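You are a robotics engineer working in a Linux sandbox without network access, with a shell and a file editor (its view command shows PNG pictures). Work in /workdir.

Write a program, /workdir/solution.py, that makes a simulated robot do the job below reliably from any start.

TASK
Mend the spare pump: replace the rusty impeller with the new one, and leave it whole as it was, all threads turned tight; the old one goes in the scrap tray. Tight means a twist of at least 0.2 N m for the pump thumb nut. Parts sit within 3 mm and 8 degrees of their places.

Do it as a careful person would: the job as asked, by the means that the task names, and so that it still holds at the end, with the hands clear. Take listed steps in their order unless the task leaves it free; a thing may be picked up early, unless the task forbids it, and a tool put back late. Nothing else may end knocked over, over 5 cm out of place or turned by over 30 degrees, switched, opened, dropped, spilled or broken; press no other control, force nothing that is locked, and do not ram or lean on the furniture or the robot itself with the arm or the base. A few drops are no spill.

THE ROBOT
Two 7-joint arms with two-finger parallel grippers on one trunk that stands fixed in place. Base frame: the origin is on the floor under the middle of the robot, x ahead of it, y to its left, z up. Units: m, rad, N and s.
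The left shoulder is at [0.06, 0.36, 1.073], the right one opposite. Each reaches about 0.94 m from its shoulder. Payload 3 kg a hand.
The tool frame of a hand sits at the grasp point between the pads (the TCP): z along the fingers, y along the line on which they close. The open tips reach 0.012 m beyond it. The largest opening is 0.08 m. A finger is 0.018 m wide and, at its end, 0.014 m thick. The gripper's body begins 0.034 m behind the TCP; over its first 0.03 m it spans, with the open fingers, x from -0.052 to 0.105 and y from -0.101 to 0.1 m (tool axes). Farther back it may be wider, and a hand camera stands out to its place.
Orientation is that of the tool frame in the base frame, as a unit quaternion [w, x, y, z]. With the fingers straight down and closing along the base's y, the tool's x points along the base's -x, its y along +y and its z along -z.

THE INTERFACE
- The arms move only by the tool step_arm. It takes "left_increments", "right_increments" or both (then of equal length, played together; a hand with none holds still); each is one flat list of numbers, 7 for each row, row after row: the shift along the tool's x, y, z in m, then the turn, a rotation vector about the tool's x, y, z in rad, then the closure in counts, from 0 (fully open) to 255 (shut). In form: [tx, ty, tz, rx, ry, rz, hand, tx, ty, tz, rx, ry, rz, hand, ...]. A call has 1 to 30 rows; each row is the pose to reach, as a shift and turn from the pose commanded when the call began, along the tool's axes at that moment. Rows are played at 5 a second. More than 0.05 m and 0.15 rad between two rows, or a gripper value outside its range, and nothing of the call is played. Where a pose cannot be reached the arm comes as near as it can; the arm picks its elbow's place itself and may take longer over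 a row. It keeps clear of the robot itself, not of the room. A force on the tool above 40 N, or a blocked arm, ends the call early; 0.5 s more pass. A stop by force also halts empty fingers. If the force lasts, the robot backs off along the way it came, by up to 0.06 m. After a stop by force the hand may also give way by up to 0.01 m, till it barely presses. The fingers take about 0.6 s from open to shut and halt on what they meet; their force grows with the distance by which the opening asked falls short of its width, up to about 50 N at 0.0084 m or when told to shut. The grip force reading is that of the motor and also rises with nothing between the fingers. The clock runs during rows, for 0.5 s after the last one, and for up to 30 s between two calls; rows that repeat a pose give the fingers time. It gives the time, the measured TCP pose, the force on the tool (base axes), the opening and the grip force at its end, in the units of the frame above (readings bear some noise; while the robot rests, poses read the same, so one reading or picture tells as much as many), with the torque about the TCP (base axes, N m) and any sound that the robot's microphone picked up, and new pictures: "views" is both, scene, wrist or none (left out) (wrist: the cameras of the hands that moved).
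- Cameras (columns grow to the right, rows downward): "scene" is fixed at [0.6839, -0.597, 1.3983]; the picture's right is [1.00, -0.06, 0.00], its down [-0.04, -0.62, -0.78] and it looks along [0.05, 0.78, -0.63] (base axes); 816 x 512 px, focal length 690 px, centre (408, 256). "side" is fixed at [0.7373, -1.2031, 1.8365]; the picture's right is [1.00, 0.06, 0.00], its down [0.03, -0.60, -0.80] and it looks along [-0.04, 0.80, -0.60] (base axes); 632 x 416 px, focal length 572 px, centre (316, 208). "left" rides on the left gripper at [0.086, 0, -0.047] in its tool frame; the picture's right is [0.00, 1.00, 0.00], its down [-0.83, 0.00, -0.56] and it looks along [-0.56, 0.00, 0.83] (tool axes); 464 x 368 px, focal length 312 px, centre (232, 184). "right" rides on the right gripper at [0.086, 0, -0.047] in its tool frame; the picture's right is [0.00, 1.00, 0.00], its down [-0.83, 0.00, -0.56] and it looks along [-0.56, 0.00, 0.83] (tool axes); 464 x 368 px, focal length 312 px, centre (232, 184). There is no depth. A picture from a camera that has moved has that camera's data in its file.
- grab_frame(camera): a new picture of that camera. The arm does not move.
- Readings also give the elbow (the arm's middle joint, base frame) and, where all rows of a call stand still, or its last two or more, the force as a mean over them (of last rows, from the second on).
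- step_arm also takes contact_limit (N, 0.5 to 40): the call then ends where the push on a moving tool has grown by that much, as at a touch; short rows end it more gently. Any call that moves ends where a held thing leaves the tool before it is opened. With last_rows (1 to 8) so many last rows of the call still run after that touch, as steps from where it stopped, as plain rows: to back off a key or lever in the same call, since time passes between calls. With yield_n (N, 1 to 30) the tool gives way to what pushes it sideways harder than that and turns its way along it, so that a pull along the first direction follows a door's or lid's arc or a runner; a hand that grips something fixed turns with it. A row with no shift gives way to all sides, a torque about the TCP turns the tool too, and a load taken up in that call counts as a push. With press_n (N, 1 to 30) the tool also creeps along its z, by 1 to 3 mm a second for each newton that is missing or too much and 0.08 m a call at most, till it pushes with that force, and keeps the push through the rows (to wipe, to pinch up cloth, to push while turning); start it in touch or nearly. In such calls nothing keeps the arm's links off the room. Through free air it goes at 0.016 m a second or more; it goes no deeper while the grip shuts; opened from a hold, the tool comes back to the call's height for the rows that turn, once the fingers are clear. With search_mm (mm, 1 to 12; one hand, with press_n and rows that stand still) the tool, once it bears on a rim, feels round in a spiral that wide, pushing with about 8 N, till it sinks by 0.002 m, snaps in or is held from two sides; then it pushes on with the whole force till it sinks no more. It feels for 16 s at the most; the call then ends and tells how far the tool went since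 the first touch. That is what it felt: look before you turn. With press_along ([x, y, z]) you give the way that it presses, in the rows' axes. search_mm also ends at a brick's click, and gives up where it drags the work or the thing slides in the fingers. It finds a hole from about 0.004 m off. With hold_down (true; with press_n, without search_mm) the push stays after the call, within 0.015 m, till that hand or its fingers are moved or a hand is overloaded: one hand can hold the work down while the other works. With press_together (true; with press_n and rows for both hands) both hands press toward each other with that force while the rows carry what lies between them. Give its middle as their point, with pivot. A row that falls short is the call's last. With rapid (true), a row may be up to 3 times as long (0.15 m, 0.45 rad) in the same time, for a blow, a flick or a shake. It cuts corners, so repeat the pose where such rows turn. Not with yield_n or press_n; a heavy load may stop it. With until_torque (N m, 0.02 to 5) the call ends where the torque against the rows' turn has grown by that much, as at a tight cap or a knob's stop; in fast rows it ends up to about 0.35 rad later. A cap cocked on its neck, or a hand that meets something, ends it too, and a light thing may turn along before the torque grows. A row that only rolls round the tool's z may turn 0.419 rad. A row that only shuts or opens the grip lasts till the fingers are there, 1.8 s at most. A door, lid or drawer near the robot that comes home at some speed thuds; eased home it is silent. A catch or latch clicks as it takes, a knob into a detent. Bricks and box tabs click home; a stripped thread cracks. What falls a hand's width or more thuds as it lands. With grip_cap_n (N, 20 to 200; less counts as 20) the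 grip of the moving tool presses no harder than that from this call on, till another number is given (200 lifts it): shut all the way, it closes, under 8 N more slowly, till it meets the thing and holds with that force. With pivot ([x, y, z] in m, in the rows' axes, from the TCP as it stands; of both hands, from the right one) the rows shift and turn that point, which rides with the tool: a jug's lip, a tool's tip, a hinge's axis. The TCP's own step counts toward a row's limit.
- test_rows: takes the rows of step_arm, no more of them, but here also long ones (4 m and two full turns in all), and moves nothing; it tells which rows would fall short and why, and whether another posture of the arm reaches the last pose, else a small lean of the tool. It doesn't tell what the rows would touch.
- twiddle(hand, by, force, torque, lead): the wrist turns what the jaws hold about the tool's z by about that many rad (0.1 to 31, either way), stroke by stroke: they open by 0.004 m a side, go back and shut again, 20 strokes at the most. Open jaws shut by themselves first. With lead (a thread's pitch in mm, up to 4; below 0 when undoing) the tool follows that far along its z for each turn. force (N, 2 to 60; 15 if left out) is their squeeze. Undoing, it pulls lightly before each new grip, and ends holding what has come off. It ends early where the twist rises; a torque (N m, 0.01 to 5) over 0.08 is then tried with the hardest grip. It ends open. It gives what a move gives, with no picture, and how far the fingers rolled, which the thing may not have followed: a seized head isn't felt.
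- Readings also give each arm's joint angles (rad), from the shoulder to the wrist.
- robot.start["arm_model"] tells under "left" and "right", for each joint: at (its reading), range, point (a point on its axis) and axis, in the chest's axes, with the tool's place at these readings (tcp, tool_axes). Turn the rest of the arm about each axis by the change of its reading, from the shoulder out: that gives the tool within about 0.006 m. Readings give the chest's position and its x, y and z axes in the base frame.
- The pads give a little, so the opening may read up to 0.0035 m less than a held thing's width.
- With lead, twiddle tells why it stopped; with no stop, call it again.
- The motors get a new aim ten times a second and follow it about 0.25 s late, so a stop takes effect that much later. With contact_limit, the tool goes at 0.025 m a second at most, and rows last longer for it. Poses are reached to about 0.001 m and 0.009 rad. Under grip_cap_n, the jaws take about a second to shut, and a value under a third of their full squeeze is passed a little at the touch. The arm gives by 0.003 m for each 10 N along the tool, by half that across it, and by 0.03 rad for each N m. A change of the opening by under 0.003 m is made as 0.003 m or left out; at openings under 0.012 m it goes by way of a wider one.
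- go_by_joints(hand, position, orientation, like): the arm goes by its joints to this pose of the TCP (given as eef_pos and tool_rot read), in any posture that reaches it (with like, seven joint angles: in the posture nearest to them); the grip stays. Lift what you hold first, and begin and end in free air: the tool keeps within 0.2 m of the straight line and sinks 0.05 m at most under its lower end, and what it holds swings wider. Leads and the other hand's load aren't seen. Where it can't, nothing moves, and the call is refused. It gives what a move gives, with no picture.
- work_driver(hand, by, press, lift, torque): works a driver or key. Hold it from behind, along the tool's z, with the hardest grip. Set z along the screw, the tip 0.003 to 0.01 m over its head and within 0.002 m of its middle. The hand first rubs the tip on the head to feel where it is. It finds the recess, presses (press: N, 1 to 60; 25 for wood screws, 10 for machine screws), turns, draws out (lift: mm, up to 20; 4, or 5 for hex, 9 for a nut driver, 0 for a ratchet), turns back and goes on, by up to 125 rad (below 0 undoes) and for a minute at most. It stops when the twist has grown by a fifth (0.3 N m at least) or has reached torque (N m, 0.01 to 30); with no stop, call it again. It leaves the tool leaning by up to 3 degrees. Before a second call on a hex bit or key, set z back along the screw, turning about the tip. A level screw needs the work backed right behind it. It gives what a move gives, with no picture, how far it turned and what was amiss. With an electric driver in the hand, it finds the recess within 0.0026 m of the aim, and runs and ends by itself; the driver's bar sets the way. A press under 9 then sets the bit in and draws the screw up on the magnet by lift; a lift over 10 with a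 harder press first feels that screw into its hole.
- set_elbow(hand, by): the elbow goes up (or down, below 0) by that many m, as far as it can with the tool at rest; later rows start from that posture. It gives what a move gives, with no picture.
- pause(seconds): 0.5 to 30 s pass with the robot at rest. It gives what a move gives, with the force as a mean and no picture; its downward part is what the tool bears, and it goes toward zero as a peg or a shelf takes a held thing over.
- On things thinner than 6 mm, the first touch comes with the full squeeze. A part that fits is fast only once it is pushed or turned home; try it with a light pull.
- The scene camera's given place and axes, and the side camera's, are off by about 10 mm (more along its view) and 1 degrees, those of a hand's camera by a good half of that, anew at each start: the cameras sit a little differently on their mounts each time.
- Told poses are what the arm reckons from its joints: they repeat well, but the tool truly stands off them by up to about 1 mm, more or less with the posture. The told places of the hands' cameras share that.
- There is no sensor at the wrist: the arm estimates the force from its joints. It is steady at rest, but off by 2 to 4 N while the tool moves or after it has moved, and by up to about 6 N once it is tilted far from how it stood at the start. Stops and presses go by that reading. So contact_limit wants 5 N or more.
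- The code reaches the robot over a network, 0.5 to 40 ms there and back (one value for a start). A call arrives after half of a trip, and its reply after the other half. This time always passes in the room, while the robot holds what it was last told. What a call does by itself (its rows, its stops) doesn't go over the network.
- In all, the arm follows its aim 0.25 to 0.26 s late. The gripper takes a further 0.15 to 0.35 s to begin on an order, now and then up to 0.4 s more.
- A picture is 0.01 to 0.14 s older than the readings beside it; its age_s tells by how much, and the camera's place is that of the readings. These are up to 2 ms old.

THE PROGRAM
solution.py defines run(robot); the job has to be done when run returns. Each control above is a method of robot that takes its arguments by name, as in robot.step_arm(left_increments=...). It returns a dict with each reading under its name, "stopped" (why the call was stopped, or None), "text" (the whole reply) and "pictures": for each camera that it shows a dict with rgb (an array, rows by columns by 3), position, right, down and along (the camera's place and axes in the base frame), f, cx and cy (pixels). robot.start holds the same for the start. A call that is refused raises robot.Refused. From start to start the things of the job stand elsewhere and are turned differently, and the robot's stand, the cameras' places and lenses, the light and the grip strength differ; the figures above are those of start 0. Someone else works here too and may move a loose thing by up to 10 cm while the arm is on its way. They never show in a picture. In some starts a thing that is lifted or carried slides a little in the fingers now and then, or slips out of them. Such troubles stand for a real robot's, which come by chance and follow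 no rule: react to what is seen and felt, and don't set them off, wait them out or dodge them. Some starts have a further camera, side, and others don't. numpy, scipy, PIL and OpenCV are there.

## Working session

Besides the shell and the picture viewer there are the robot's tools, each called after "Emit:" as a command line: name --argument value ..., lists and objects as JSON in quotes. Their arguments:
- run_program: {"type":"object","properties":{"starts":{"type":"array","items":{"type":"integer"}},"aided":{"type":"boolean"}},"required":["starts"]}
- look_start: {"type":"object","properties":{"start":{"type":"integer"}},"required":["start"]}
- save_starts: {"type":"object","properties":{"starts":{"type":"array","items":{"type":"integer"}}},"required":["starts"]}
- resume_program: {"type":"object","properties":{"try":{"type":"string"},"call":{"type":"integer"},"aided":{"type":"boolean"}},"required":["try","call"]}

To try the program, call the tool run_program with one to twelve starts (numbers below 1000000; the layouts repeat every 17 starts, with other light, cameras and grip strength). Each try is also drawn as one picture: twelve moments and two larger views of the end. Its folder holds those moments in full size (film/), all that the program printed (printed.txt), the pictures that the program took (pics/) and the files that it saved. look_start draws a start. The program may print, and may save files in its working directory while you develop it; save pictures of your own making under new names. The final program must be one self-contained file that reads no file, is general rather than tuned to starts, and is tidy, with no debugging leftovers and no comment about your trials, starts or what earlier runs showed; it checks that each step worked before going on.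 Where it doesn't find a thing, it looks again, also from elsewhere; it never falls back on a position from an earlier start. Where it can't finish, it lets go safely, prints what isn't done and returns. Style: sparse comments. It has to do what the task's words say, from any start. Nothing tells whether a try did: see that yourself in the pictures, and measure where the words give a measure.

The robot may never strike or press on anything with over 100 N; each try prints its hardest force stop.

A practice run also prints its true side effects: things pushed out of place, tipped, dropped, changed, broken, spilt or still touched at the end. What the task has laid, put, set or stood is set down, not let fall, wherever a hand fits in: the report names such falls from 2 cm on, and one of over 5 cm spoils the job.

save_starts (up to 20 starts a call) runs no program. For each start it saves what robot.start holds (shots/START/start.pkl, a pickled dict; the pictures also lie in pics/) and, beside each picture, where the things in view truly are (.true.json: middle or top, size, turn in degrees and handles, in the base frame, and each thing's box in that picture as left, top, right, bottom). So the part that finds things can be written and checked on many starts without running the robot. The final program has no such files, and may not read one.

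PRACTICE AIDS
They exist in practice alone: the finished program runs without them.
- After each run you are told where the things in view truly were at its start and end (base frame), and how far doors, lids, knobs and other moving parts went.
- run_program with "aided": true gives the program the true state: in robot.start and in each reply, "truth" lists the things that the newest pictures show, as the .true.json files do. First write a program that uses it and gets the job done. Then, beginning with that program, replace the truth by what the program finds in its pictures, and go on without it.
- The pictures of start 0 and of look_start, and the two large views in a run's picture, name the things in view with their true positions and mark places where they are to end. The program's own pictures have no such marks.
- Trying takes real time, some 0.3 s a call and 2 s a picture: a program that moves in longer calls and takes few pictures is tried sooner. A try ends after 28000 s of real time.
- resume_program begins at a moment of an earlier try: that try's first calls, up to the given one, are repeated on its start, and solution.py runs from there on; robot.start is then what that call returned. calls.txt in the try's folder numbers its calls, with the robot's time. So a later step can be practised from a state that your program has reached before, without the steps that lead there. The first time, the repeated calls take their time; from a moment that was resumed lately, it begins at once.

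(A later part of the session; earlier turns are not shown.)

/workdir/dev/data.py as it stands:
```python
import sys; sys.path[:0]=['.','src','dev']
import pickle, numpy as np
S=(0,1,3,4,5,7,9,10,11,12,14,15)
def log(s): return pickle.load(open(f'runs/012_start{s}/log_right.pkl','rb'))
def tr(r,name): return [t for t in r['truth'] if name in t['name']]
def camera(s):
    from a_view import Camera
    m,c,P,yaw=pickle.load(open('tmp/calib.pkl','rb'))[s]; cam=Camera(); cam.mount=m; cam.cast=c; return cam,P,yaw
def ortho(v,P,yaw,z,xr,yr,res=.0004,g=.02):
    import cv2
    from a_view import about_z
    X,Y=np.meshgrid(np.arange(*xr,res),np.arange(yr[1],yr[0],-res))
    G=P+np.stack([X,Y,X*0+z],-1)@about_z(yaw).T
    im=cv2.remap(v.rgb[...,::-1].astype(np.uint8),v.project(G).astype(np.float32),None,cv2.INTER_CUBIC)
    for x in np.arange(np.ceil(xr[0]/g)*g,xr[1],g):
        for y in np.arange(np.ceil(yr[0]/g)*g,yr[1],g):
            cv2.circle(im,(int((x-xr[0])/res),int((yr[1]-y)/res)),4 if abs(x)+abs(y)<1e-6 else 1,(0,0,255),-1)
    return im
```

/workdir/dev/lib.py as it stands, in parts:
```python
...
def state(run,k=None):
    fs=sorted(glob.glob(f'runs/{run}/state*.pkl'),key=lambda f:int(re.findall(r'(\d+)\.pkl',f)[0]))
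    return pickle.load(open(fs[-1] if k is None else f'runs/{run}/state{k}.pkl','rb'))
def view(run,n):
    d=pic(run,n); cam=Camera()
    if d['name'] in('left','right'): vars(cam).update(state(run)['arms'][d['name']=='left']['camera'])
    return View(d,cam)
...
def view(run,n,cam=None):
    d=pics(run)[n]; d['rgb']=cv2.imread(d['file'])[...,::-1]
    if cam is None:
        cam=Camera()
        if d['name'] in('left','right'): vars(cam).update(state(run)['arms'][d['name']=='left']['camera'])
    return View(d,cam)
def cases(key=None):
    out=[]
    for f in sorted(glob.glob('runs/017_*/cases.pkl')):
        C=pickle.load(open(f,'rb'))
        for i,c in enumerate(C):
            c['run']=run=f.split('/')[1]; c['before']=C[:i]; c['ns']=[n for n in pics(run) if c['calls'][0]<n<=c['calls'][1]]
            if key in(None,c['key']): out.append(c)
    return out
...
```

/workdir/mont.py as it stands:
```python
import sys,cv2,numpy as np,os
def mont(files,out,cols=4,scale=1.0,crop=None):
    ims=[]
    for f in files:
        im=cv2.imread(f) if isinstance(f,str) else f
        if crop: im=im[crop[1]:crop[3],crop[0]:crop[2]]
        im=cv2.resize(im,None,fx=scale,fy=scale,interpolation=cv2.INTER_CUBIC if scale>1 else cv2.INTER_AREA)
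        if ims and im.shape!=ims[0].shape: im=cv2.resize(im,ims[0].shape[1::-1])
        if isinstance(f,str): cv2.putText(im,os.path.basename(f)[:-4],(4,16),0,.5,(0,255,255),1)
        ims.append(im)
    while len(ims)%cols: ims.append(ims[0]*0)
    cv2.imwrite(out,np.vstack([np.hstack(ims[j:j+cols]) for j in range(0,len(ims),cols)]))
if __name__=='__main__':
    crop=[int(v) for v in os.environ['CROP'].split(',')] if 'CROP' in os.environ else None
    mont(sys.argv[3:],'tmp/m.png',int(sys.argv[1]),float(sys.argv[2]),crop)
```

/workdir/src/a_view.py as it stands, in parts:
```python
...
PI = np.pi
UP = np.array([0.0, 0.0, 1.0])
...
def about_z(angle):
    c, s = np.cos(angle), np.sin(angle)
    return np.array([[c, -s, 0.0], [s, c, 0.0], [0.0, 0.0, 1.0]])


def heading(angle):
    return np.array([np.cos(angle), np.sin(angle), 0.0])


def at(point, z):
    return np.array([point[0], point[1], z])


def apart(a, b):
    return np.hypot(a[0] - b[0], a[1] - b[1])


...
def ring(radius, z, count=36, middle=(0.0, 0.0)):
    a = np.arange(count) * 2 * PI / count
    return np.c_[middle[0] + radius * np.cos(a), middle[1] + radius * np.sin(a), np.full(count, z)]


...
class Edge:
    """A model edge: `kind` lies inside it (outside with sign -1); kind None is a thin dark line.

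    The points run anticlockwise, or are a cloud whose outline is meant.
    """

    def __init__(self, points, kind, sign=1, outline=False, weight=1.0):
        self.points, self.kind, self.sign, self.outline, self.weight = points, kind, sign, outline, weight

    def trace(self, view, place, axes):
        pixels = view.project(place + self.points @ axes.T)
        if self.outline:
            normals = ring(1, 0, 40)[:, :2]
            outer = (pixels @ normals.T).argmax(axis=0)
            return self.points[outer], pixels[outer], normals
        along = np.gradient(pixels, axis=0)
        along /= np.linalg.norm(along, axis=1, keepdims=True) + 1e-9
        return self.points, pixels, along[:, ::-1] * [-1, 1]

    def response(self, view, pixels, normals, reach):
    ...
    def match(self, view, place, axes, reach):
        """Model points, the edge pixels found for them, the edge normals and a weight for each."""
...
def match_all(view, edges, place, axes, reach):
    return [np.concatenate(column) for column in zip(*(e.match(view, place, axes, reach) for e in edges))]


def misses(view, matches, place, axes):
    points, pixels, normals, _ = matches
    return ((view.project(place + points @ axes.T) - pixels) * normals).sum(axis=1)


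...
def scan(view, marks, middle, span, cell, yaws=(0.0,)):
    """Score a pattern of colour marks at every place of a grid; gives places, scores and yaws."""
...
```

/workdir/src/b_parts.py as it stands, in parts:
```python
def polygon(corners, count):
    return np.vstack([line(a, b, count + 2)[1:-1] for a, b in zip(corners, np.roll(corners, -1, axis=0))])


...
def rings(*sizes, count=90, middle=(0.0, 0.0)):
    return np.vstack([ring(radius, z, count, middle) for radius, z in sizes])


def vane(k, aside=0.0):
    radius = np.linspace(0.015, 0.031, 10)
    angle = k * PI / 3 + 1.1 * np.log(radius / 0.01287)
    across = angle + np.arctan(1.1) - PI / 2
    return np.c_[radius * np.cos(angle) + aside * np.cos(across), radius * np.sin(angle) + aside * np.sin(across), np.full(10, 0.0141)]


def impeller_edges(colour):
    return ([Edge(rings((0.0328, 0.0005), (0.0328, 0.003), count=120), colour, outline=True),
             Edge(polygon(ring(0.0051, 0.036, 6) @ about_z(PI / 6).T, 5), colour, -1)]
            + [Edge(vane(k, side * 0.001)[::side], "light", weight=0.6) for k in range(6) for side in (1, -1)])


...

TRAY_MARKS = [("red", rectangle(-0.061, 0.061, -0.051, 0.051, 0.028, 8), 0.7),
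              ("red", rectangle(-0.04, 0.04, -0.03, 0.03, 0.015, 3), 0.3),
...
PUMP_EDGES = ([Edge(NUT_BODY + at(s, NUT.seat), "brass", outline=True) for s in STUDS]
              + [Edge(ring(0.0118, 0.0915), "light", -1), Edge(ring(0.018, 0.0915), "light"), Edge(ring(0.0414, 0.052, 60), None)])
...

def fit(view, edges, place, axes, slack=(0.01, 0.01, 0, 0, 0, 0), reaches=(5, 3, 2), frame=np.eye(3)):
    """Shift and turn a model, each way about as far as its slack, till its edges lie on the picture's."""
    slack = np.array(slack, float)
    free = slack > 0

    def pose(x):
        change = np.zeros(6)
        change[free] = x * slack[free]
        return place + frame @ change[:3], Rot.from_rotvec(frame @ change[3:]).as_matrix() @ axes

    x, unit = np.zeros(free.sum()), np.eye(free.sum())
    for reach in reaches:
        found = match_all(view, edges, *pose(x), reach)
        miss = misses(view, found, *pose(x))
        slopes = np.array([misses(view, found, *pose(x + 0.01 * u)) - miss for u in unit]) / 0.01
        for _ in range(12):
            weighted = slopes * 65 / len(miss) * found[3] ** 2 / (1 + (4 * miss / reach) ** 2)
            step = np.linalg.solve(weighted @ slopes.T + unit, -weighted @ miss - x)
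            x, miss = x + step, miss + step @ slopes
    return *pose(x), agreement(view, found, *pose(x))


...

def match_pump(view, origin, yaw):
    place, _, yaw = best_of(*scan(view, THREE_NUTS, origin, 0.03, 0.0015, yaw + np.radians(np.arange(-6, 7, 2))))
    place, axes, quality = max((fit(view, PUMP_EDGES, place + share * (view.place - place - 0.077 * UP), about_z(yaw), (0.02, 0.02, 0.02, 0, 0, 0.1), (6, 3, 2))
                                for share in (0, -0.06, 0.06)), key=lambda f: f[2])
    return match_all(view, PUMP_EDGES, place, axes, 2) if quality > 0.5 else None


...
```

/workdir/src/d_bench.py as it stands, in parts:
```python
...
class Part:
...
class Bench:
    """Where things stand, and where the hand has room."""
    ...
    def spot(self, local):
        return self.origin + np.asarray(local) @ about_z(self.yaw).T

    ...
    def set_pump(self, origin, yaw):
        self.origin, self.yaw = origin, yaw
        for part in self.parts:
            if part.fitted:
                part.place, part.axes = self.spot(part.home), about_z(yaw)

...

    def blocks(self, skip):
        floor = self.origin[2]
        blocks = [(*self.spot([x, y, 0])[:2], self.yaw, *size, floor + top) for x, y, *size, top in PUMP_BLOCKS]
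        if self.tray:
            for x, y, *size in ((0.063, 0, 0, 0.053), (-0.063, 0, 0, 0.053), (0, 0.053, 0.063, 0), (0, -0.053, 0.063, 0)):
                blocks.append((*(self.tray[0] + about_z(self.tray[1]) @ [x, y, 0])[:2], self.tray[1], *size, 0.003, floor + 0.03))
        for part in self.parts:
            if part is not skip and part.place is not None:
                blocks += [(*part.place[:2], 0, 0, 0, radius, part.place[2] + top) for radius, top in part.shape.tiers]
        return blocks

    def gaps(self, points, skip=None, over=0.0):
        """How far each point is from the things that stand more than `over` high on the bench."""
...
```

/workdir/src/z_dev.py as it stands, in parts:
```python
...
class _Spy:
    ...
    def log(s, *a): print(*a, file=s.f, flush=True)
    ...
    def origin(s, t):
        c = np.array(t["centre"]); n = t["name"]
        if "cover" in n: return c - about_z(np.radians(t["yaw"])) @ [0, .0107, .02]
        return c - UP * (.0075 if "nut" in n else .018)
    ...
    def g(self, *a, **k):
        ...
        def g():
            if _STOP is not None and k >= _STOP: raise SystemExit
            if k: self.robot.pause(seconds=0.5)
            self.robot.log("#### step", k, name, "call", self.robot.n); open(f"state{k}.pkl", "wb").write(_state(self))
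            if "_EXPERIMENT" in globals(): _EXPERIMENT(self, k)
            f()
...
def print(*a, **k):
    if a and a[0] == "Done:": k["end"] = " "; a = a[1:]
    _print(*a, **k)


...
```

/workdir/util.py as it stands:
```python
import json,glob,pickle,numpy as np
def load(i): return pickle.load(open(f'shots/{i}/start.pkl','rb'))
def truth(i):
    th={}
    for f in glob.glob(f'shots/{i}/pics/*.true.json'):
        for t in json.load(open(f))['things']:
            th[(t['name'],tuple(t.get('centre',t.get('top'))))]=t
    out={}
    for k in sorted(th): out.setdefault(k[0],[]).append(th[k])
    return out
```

```bash
cd /workdir && cp -r src src_v1 && python3 - <<'E'
p='src/a_view.py'; s=open(p).read()
s=s.replace('''    The points run anticlockwise, or are a cloud whose outline is meant.
    """

    def __init__(self, points, kind, sign=1, outline=False, weight=1.0):
        self.points, self.kind, self.sign, self.outline, self.weight = points, kind, sign, outline, weight
''','''    The points run anticlockwise on a top face (underside with face -1), or are a cloud whose outline is meant (face 0).
    """

    def __init__(self, points, kind, sign=1, face=1, weight=1.0):
        self.points, self.kind, self.sign, self.face, self.weight = points, kind, sign, face, weight

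    def shows(self, view, place, axes):
        return self.face * ((view.place - place) @ axes[:, 2] - self.points[0, 2]) >= 0
''')
s=s.replace("        if self.outline:\n","        if not self.face:\n")
s=s.replace("along[:, ::-1] * [-1, 1]","along[:, ::-1] * [-self.face, self.face]")
s=s.replace('''    return [np.concatenate(column) for column in zip(*(e.match(view, place, axes, reach) for e in edges))]''','''    matches = [e.match(view, place, axes, reach) for e in edges if e.shows(view, place, axes)]
    return [np.concatenate(column) for column in zip(*matches)]''')
open(p,'w').write(s)

p='src/b_parts.py'; s=open(p).read()
s=s.replace("outline=True","face=0")
old=s[s.index("def fit(view"):s.index("def match_pump")]
new='''def fit(views, edges, place, axes, slack, reaches=(5, 3, 2), frame=np.eye(3)):
    """Shift and turn a model, each way about as far as its slack, till its edges lie on the pictures'."""
    slack = np.array(slack, float)
    free = slack > 0

    def pose(x):
        change = np.zeros(6)
        change[free] = x * slack[free]
        return place + frame @ change[:3], Rot.from_rotvec(frame @ change[3:]).as_matrix() @ axes

    def all_misses(pose):
        return np.concatenate([misses(view, matches, *pose) for view, matches in zip(views, found)])

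    x, unit = np.zeros(free.sum()), np.eye(free.sum())
    for reach in reaches:
        found = [match_all(view, edges, *pose(x), reach) for view in views]
        weight, miss = np.concatenate([matches[3] for matches in found]), all_misses(pose(x))
        slopes = np.array([all_misses(pose(x + 0.01 * u)) - miss for u in unit]) / 0.01
        for _ in range(8):
            weighted = slopes * 65 * len(views) / len(miss) * weight ** 2 / (1 + (4 * miss / reach) ** 2)
            step = np.linalg.solve(weighted @ slopes.T + unit, -weighted @ miss - x)
            x, miss = x + step, miss + step @ slopes
    return Fit(*pose(x), float(np.mean((weight > 0.1) & (abs(miss) < 1.0))))


def best_fit(fits):
    return max(fits, key=lambda f: f.quality)


def yaw_of(axes):
    return np.arctan2(axes[1, 0], axes[0, 0])


def tilt_of(axes):
    return np.arccos(np.clip(axes[2, 2], -1, 1))


def best_turn(views, shape, place, axes):
    def strength(turned):
        return sum(np.tanh(e.response(view, *e.trace(view, place, turned)[1:], 1)[1].max(axis=1)).sum()
                   for e in shape.edges[shape.round:] for view in views)

    return max((axes @ about_z(turn) for turn in np.arange(0, shape.period, 0.001 / shape.tiers[0][0])), key=strength)


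def fit_upright(view, shape, place, rise=0.0005):
    """Fit an upright part that stands about here."""
    starts = place + np.vstack([[0, 0, 0], ring(0.004, 0, 4)])
    found = best_fit(fit([view], shape.edges[:shape.round], p, np.eye(3), (0.01, 0.01, rise, 0, 0, 0), (8, 4, 2)) for p in starts)
    if shape.period is None:
        return found
    return fit([view], shape.edges, found.place, best_turn([view], shape, *found[:2]), (0.005, 0.005, rise, 0, 0, 0.1), (3, 2, 2))


def fit_any_way_up(views, shape, middle):
    """Fit a part whose bulk lies about here."""
    slack = (0.02, 0.02, 0.02, 0.6, 0.6, 0)
    tries = [Rot.from_rotvec(np.radians(tilt) * heading(2 * PI * k / count)).as_matrix()
             for tilt, count in ((0, 1), (40, 6), (90, 8), (135, 6), (180, 1)) for k in range(count)]
    rough = [fit(views, shape.hull, middle - shape.core[1] * axes[:, 2], axes, slack, (14, 8, 4), axes) for axes in tries]
    rough.sort(key=lambda f: -f.quality)
    return best_fit(fit(views, shape.hull, f.place, f.axes, slack, (8, 4, 2, 2), f.axes) for f in rough[:4])


'''
s=s.replace(old,new)
old=s[s.index("    place, axes, quality = max((fit(view, PUMP_EDGES"):s.index("    return match_all(view, PUMP_EDGES")]
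s=s.replace(old,'''    starts = [place + share * (view.place - place - 0.077 * UP) for share in (0, -0.06, 0.06)]
    place, axes, quality = best_fit(fit([view], PUMP_EDGES, p, about_z(yaw), (0.02, 0.02, 0.02, 0, 0, 0.1), (6, 3, 2)) for p in starts)
''')
old=s[s.index("def impeller_edges"):s.index("TRAY_MARKS")]
new='''def impeller(colour):
    disc = Edge(rings((0.0328, 0.0005), (0.0328, 0.003), count=120), colour, face=0)
    bore = Edge(polygon(ring(0.0051, 0.036, 6) @ about_z(PI / 6).T, 5), colour, -1)
    return Shape(
        marks=[(colour, rings((0.013, 0.006), (0.027, 0.006), count=16), 1.0), (colour, ring(0.042, 0.006, 24), -1.0)],
        edges=[disc, bore] + [Edge(vane(k, side * 0.001)[::side], "light", weight=0.6) for k in range(6) for side in (1, -1)],
        hull=[disc, Edge(rings((0.0092, 0.014), (0.0092, 0.0355)), colour, 0, 0, 0.5),
              Edge(ring(0.0047, 0.036, 20), colour, -1), Edge(ring(0.0047, 0, 20), "light", -1, -1)],
        round=1, period=PI / 3, tiers=[(0.033, 0.015), (0.0095, 0.036)], core=(0.025, 0.008), grip=0.033, width=0.0184, seat=0.033)


# A part's origin is the middle of its underside; the pump's lies on the bench under its shaft.
# `marks` and `edges` show on an upright part, the first `round` edges whatever its turn; `hull` shows any way up.
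# `tiers` and `core` are radii and heights: of its bulk, and of a ball that has its colour.
Shape = namedtuple("Shape", "marks edges hull round period tiers core grip width seat")
Fit = namedtuple("Fit", "place axes quality")
STUDS = [0.058 * heading(a) for a in np.radians([330, 210, 90])]
STUD_TOP = 0.079
NUT_HEAD = rings((0.0134, 0.0063), (0.0134, 0.0138), (0.0124, 0.0148))
NUT_BODY = np.vstack([NUT_HEAD, ring(0.0075, 0.0, 90)])
NUT_HOLE = Edge(ring(0.0041, 0.015, 20), "light", -1)
NUT = Shape(
    marks=[("brass", ring(0.009, 0.01, 12), 1.0), ("brass", ring(0.021, 0.01, 16), -1.0)],
    edges=[Edge(NUT_BODY, "brass", face=0), NUT_HOLE],
    hull=[Edge(NUT_BODY, "brass", face=0), NUT_HOLE, Edge(ring(0.0041, 0.0, 20), "light", -1, -1)],
    round=2, period=None, tiers=[(0.0135, 0.015)], core=(0.012, 0.0095), grip=0.0155, width=0.026, seat=0.062)
INLET = [Edge(ring(0.0118, 0.0395), "light", -1), Edge(rings((0.018, 0.01), (0.018, 0.0395)), "plain", face=0)]
COVER = Shape(
    marks=[("plain", ring(0.015, 0.0395, 12), 0.5), ("plain", ring(0.015, 0.012, 12), 0.5),
           ("other", ring(0.034, 0.026, 16), -0.5), ("other", ring(0.075, 0.0, 16), -0.2)],
    edges=INLET + [Edge(ring(0.0042, 0.0101, 16, s), "light", -1) for s in STUDS] + [Edge(ring(0.0061, 0.0101, 16, s), "plain") for s in STUDS],
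    hull=[INLET[0], Edge(INLET[1].points, "plain", 0, 0)],
    round=2, period=2 * PI / 3, tiers=[(0.069, 0.01), (0.018, 0.04)], core=(0.019, 0.025), grip=0.03, width=0.0357, seat=0.052)
NEW, RUSTY = impeller("brass"), impeller("rust")

'''
s=s.replace(old,new); open(p,'w').write(s)

p='src/d_bench.py'; s=open(p).read()
s=s.replace('''    def blocks(self, skip):''','''    def decoys(self, part):
        """Middles and radii of the other things that have this part's colour."""
        colour = part.shape.marks[0][0]
        others = [p for p in self.parts if p is not part and p.place is not None and p.shape.marks[0][0] == colour]
        outlet = [(self.spot([0.098, 0.03, 0.04]), 0.016)] if colour == "brass" else []
        return [(p.place + p.shape.core[1] * UP, p.shape.core[0] + 0.003) for p in others] + outlet

    def lumps(self, views, part, near):
        """Places in space where all the pictures have the part's colour, the likeliest first."""
        colour, radius = part.shape.marks[0][0], part.shape.core[0]
        marks = [(colour, ring(0.65 * radius, 0, 10), 1.0), (colour, ring(1.7 * radius, 0, 14), -0.5)]
        layers = [[scan(view, marks, at(near, self.origin[2] + height), 0.15, 0.003) for view in views] for height in np.arange(0.006, 0.115, 0.005)]
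        places = np.vstack([layer[0][0] for layer in layers])
        scores = np.concatenate([np.mean([scores for _, scores, _ in layer], axis=0) for layer in layers])
        scores[self.gaps(places, part, 1.0) < 0.004] = 0
        for middle, size in self.decoys(part):
            scores[np.linalg.norm(places - middle, axis=1) < size] = 0
        return peaks(places, scores - 0.3, 1.5 * radius, 6)

    def blocks(self, skip):''')
open(p,'w').write(s)
p='src/a_view.py'; s=open(p).read()
s+='''

def peaks(places, scores, spacing, most):
    found = []
    while len(found) < most and (scores > 0).any():
        found.append(places[scores.argmax()])
        scores = scores * (np.linalg.norm(places - found[-1], axis=1) > spacing)
    return found
'''
open(p,'w').write(s)
E
cat >> dev/lib.py <<'E'
def case_bench(c):
    st=state(c['run'],1)
    nuts=[Part(f'n{k}',NUT,s) for k,s in enumerate(STUDS)]; P=dict(cover=Part('c',COVER),rusty=Part('r',RUSTY),new=Part('w',NEW,fitted=False))
    b=Bench(nuts+list(P.values())); vars(b).update(st['bench']); b.set_pump(*st['arms'][c['arm']=='left']['pump']); P['new'].place=st['parts'][5]['place']
    k=len(re.findall('> unscrew',open(f"runs/{c['run']}/log.txt").read().split(f"\n  {c['calls'][0]} t")[0]))
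    for n in nuts[:k]: n.place=None
    i=0
    for o in c['before']:
        p=P.get(o['key'])
        if p is None: p=nuts[i]; i+=1
        p.place=np.array(o['truth']['centre'])-UP*p.shape.tiers[-1][1]/2
    return b,P.get(c['key']) or nuts[k-1]
E
cat > dev/t24.py <<'E'
from lib import *
import time
sel={'far':slice(0,3),'near':slice(3,7),'all':slice(0,7)}[sys.argv[1]]
for key in sys.argv[2:]:
  for c in cases(key):
    b,part=case_bench(c); V=[view(c['run'],n) for n in c['ns'][sel]]; t=time.time(); T=c['truth']; out=[]
    for m in b.lumps(V,part,c['drop'] if sys.argv[1]=='far' else T['centre']):
        f=fit_any_way_up(V,part.shape,m); out.append((f,m))
    if not out: print(c['run'][4:],key,'none',apart(c['drop'],T['centre']).round(2)); continue
    k=int(np.argmax([f.quality for f,_ in out])); f=out[k][0]; cen=lambda f:f.place+f.axes[:,2]*part.shape.tiers[-1][1]/2
    print(c['run'][9:],key,f"d{apart(c['drop'],T['centre']):.2f}",k,f'q{f.quality:.2f}',((cen(f)-T['centre'])*1000).round(1),f"t{np.degrees(tilt_of(f.axes)):.0f}/{T['tilt']}",'other',max([0]+[round(g.quality,2) for g,_ in out if np.linalg.norm(cen(g)-cen(f))>.004]),f'{time.time()-t:.1f}s')
E
python3 dev/t24.py far nut cover rusty new
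```

```text
0 nut d0.02 1 q0.97 [-0.5 -0.9 -0. ] t1/3 other 0.81 1.9s
0 nut d0.07 3 q0.55 [ 202.8 -114.7   26.6] t65/0 other 0.51 1.7s
1 nut d0.14 1 q0.82 [190.4 165.3  60.8] t0/0 other 0.75 1.2s
1 nut d0.25 0 q0.81 [ 277.9 -137.1   56.6] t1/90 other 0.44 1.2s
12 nut d0.07 1 q0.74 [-1.7 -0.1 -1.1] t38/36 other 0.46 1.3s
12 nut d0.10 0 q0.79 [184.3 -11.5  53.9] t1/92 other 0.56 1.2s
12 nut d0.01 2 q0.78 [-1.8 -1.1 -1.7] t6/0 other 0.32 1.4s
13 nut d0.07 0 q0.97 [ 0.6 -0.3  1.4] t180/180 other 0.49 1.3s
13 nut d0.04 0 q0.73 [-0.3 -0.  -0.1] t89/90 other 0.51 1.3s
16 nut d0.00 0 q0.93 [ 1.6  0.5 -0.2] t2/0 other 0.49 1.3s
2 nut d0.19 1 q0.55 [247.2 -39.6  35.5] t58/180 other 0.53 2.3s
2 nut d0.06 0 q0.99 [-0.1  0.3 -1.7] t3/0 other 0.98 2.2s
2 nut d0.08 0 q0.87 [-1.2  1.3 -0.6] t90/90 other 0.66 1.4s
4 nut d0.12 1 q0.80 [151.9 190.4  62.7] t1/180 other 0.64 1.4s
4 nut d0.00 2 q0.92 [ 0.1  0.1 -0.5] t1/0 other 0.54 1.5s
7 nut d0.14 1 q0.52 [111.5 149.8  39.3] t46/180 other 0.45 1.7s
7 nut d0.04 0 q1.00 [1.  0.7 0.8] t180/180 other 0.49 1.6s
0 cover d0.09 0 q0.60 [-30.3 114.4 -45.9] t104/32 other 0.6 1.5s
1 cover d0.08 3 q0.57 [-5.  -8.1 -5.7] t32/32 other 0.52 1.1s
12 cover d0.01 0 q0.94 [-10.6  -6.4  -2.5] t16/17 other 0.57 1.0s
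13 cover d0.02 0 q0.87 [-10.1   0.    2.8] t20/20 other 0.68 0.9s
16 cover d0.03 3 q0.99 [ -2.2 -12.    9.6] t159/21 other 0.59 1.0s
2 cover d0.02 0 q0.95 [-1.5 -9.1 -3.5] t16/17 other 0.68 1.0s
4 cover d0.08 0 q0.64 [-6.1 -7.4 -5.4] t29/28 other 0.55 1.0s
7 cover d0.02 0 q0.94 [-9.3  3.6  2.8] t19/20 other 0.63 0.9s
0 rusty d0.01 1 q0.45 [ -4.5  -2.1 -19. ] t76/0 other 0.45 1.6s
1 rusty d0.10 0 q0.47 [ 1.  -1.5 -0.5] t132/132 other 0.33 1.3s
4 rusty d0.10 1 q0.42 [-0.1  0.8  0.2] t132/132 other 0.2 1.6s
0 new d0.26 0 q0.30 [-47.5 237.5  16.5] t76/0 other 0.26 1.6s
1 new d0.10 3 q0.28 [156.7  69.2   3.3] t145/118 other 0.27 1.5s
12 new d0.02 1 q0.75 [-0.7 -0.3 -2.3] t0/0 other 0.37 1.7s
13 new d0.01 0 q0.82 [-0.2 -0.1 -0.9] t6/6 other 0.3 1.9s
4 new d0.06 0 q0.56 [ 0.2 -0.   0.3] t134/134 other 0.38 1.6s
7 new d0.16 2 q0.30 [247.7  51.5   5. ] t150/132 other 0.29 1.1s
```

```bash
cd /workdir && python3 - <<'E'
p='dev/t24.py'; s=open(p).read()
s=s.replace("f=fit_any_way_up(V,part.shape,m); out.append((f,m))","f=fit_any_way_up(V,part.shape,m)\n        if all(np.linalg.norm(f.place+f.axes[:,2]*part.shape.core[1]-d)>r for d,r in b.decoys(part)): out.append((f,m))")
open(p,'w').write(s)
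E
python3 dev/t24.py near nut cover rusty new
```

```text
0 nut d0.02 0 q0.80 [-0.1 -0.7  0.5] t3/3 other 0.24 1.6s
0 nut d0.07 0 q0.71 [-0.2 -0.   0. ] t7/0 other 0.59 1.5s
1 nut d0.14 0 q0.99 [ 1.2 -1.2 -0.1] t1/0 other 0 1.5s
1 nut d0.25 3 q0.72 [ 1.  -0.3  0.7] t91/90 other 0.31 1.4s
12 nut d0.07 0 q0.77 [-1.   0.1 -1.4] t38/36 other 0 1.7s
12 nut d0.10 0 q0.85 [-1.   0.3 -1.2] t93/92 other 0.15 1.6s
12 nut d0.01 0 q0.78 [-1.3 -0.5 -1.9] t2/0 other 0.25 1.7s
13 nut d0.07 0 q0.96 [ 0.3 -0.6  0.5] t180/180 other 0 0.6s
13 nut d0.04 0 q0.76 [-0.4 -0.2 -0.6] t90/90 other 0.25 1.7s
16 nut d0.00 0 q0.87 [1.3 0.5 0.6] t1/0 other 0 1.5s
2 nut d0.19 0 q0.97 [-0.9  0.7  0.3] t179/180 other 0.27 1.5s
2 nut d0.06 0 q0.94 [-0.4  0.6 -0.1] t0/0 other 0.25 1.6s
2 nut d0.08 2 q0.93 [-1.1  1.1 -0.5] t91/90 other 0.39 1.5s
4 nut d0.12 0 q0.96 [-0.5  0.   0.4] t179/180 other 0.23 1.5s
4 nut d0.00 0 q0.89 [-0.2 -0.  -0.4] t1/0 other 0.62 1.5s
7 nut d0.14 0 q0.95 [0.9 0.4 1.3] t180/180 other 0 1.4s
7 nut d0.04 0 q0.95 [1.2 0.4 1. ] t180/180 other 0 0.4s
0 cover d0.09 0 q0.73 [-2.9 10.6  3. ] t35/32 other 0.52 1.3s
1 cover d0.08 0 q0.94 [ -8.9 -11.6   3.5] t148/32 other 0.46 1.2s
12 cover d0.01 0 q0.81 [-9.3 -8.7  7. ] t163/17 other 0.49 1.2s
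13 cover d0.02 0 q0.86 [-10.3   0.4   2.7] t20/20 other 0.49 1.2s
16 cover d0.03 0 q0.79 [  0.8 -11.    0.5] t22/21 other 0.54 1.2s
2 cover d0.02 0 q0.96 [ -1.  -11.8   6.5] t163/17 other 0.54 1.2s
4 cover d0.08 0 q0.93 [ -9.8 -10.5   3. ] t152/28 other 0.5 1.2s
7 cover d0.02 0 q0.91 [-9.1  0.2 12.7] t160/20 other 0.42 1.3s
0 rusty d0.01 0 q0.56 [-0.1 -0.2  0.3] t0/0 other 0.32 2.2s
1 rusty d0.10 0 q0.57 [ 0.6 -1.3  0.3] t132/132 other 0.16 2.3s
4 rusty d0.10 0 q0.55 [ 0.2  0.7 -0.1] t132/132 other 0.3 2.5s
0 new d0.26 0 q0.81 [-0.2  0.1 -0.4] t0/0 other 0.33 1.2s
1 new d0.10 0 q0.52 [ 1.3 -1.2  0.6] t118/118 other 0.29 2.7s
12 new d0.02 0 q0.59 [-0.7 -0.5 -1. ] t1/0 other 0.36 2.1s
13 new d0.01 0 q0.67 [-0.5 -0.2 -0.4] t6/6 other 0.33 2.7s
4 new d0.06 0 q0.50 [ 0.2  0.  -0. ] t134/134 other 0.35 1.8s
7 new d0.16 0 q0.60 [1.  0.7 0.8] t131/132 other 0.22 2.1s
```

```bash
cd /workdir && cat > dev/moves.py <<'E'
import re,glob,sys,numpy as np
for f in sorted(glob.glob(f'runs/{sys.argv[1]}_*/log.txt')):
    last={};n=0
    for l in open(f):
        if re.match(r'\s+\d+ ',l): n=l.split()[0]
        m=re.match(r'= see (.*) (True|False) \[(.*?)\]',l)
        if m:
            p=np.array(m.group(3).split(),float); k=m.group(1)
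            if k in last and np.linalg.norm(p-last[k])>.006: print(f.split('/')[1],n,k,last[k],p)
            last[k]=p
E
python3 dev/moves.py '01[67]'; grep -n "see new" runs/016_start15/log.txt | cut -c1-150; grep -c "find_tray" runs/016_*/log.txt; sed -n 1,60p dev/mock.py
```

```text
016_start11 340 thumb nut 2 [ 0.4779 -0.0042  0.7402] [ 0.4665 -0.0403  0.7401]
016_start15 239 cover [ 0.6684 -0.2377  0.7397] [ 0.6967 -0.2626  0.74  ]
54:= see new impeller True [ 0.7632 -0.3321  0.7401] y-9.4 t0 T[-0.2  1.1 -0.1] y110.0 t0 [(0.55, [0.2, -0.0, -0.0])]
279:= see new impeller True [ 0.7638 -0.3316  0.7402] y-10.7 t0 T[-0.8  0.6 -0.2] y110.0 t0 [(0.56, [0.4, 0.1, 0.1])]
runs/016_start0/log.txt:1
runs/016_start11/log.txt:5
runs/016_start15/log.txt:4
runs/016_start9/log.txt:4
from lib import *
import lib, time
from util import load, truth
class Mock:
    class Refused(Exception): pass
    def __init__(s,st):
        s.start=st; s.r=dict(st); s.t=0; s.n=0; s.pics=0; s.turn=0
        s.P={n:(np.array(st[n+'_eef_pos']),Rot.from_quat(np.roll(st[n+'_tool_rot'],-1)).as_matrix()) for n in ('left','right')}
    def pause(s,seconds): pass
    def grab_frame(s,camera): s.pics+=1; return s.start
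    def step_arm(s,**k):
        n='left' if 'left_increments' in k else 'right'; rows=np.array(k[n+'_increments']).reshape(-1,7); assert 1<=len(rows)<=30
        a=np.vstack([np.zeros(7),rows]); m=3 if k.get('rapid') else 1
        assert np.linalg.norm(np.diff(a[:,:3],axis=0),axis=1).max()<=.05*m
        R=Rot.from_rotvec(a[:,3:6]); assert (R[:-1].inv()*R[1:]).magnitude().max()<=.15*m
        p,A=s.P[n]; s.P[n]=p,A=p+A@rows[-1,:3],A@R[-1].as_matrix(); s.t+=.5+.2*len(rows); s.n+=1
        s.r=dict(s.r); s.r[n+'_eef_pos']=p; s.r[n+'_tool_rot']=np.roll(Rot.from_matrix(A).as_quat(),1); s.r['stopped']=None
        j=s.job; near=min((q for q in j.bench.parts if q.place is not None),key=lambda q:np.linalg.norm(q.place+q.shape.grip*UP-p),default=None)
        s.r[n+'_gripper_width']=.08*(1-rows[-1,6]/255) or (j.held or near).shape.width
        arm=[a for a in j.arms if a.name==n][0]
        s.r[n+'_joint angles']=[0]*6+[arm.side*(arm.pose.yaw-arm.bearing(p))]
        if 'until_torque' in k:
            s.r['stopped']='torque'; arm_y=arm.pose.yaw+R[-1].magnitude()
            s.P[n]=p,A=p,A@R[-1].as_matrix().T; s.r[n+'_tool_rot']=np.roll(Rot.from_matrix(A).as_quat(),1); s.r[n+'_joint angles']=s.q
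        s.q=s.r[n+'_joint angles']
        return s.r
def go(i,move=None):
    st=load(i); T=truth(i); c=at(T['rusty impeller'][0]['centre'],.74); y=np.radians(T['rusty impeller'][0]['yaw'])
    rb=Mock(st); j=rb.job=Job(rb); b=j.bench; notes=[]
    V=[]
    for n in ('scene','side'):
        v=View(st['pictures'][n],Camera()); p,_,_=best_of(*scan(v,PUMP_MARKS,c,.1,.002,[y])); v.place=v.place+c-p; V.append(v)
    Arm.look=lambda s:(rb.grab_frame(0),V[0])[1]
    def fp(): b.set_pump(c,y); b.find_leaflet(V[0]); b.chart(V[1])
    j.find_pump=fp; lib.match_pump=lambda *a:1; lib.calibrate=lambda s,o,yy:(c,y)
    def ft(v): b.tray=at(T['scrap tray'][0]['centre'],.74),y
    j.find_tray=ft
    def see(v,p):
        if p.place is None: p.place=at(T['new impeller'][0]['centre'],.74)
        p.place=at(p.place,.74); return True
    j.see=see; j.between_fingers=j.is_seated=lambda p:True; j.is_scrapped=lambda:True
    class NV: share=lambda *a:0
    j.check_hold=lambda:(j.check_grip(),NV())[1]
    Arm.lower=lambda s,pose,beyond:(s.move(pose,.004),0)[1]
    play=Arm.__dict__.get('_play') or Arm.play; Arm._play=play
    def chk(s,steps,**o):
        if not all(p is None or s.reaches(p,-.008) for p,_ in steps): notes.append('UNREACH:'+sys._getframe(1).f_code.co_name+'<'+sys._getframe(2).f_code.co_name)
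        return play(s,steps,**o)
    Arm.play=chk
    for name,f in j.steps():
        try: f()
        except Trouble as e: notes.append('FAIL '+str(e)); break
        if name.startswith('take off'):
            p=[p for p in b.parts if name.endswith(p.name)][0]
            x=j.stroke_room(j.arm,p,j.arm.pose.lean) if p.shape is NUT else (0,0,0)
            notes.append(f"{j.arm.name[0]}{j.arm.pose.lean:.2f} {np.degrees(x[2]-x[1]):.0f} ({b.local(p.place)[0]:.2f},{b.local(p.place)[1]:.2f})")
        elif not name.startswith('look'): notes.append(f"{j.arm.name[0]}{j.arm.pose.lean:.2f}".replace('-0.00','').replace('0.00',''))
    print(i,f'{rb.t:.0f}s {rb.n}c {rb.pics}p lf{b.leaflet:.3f}',*notes,sep='|')
    return j
if __name__=='__main__':Traceback (most recent call last):
  File "/workdir/dev/moves.py", line 8, in <module>
    p=np.array(m.group(3).split(),float); k=m.group(1)
ValueError: could not convert string to float: '(0.41,'
```

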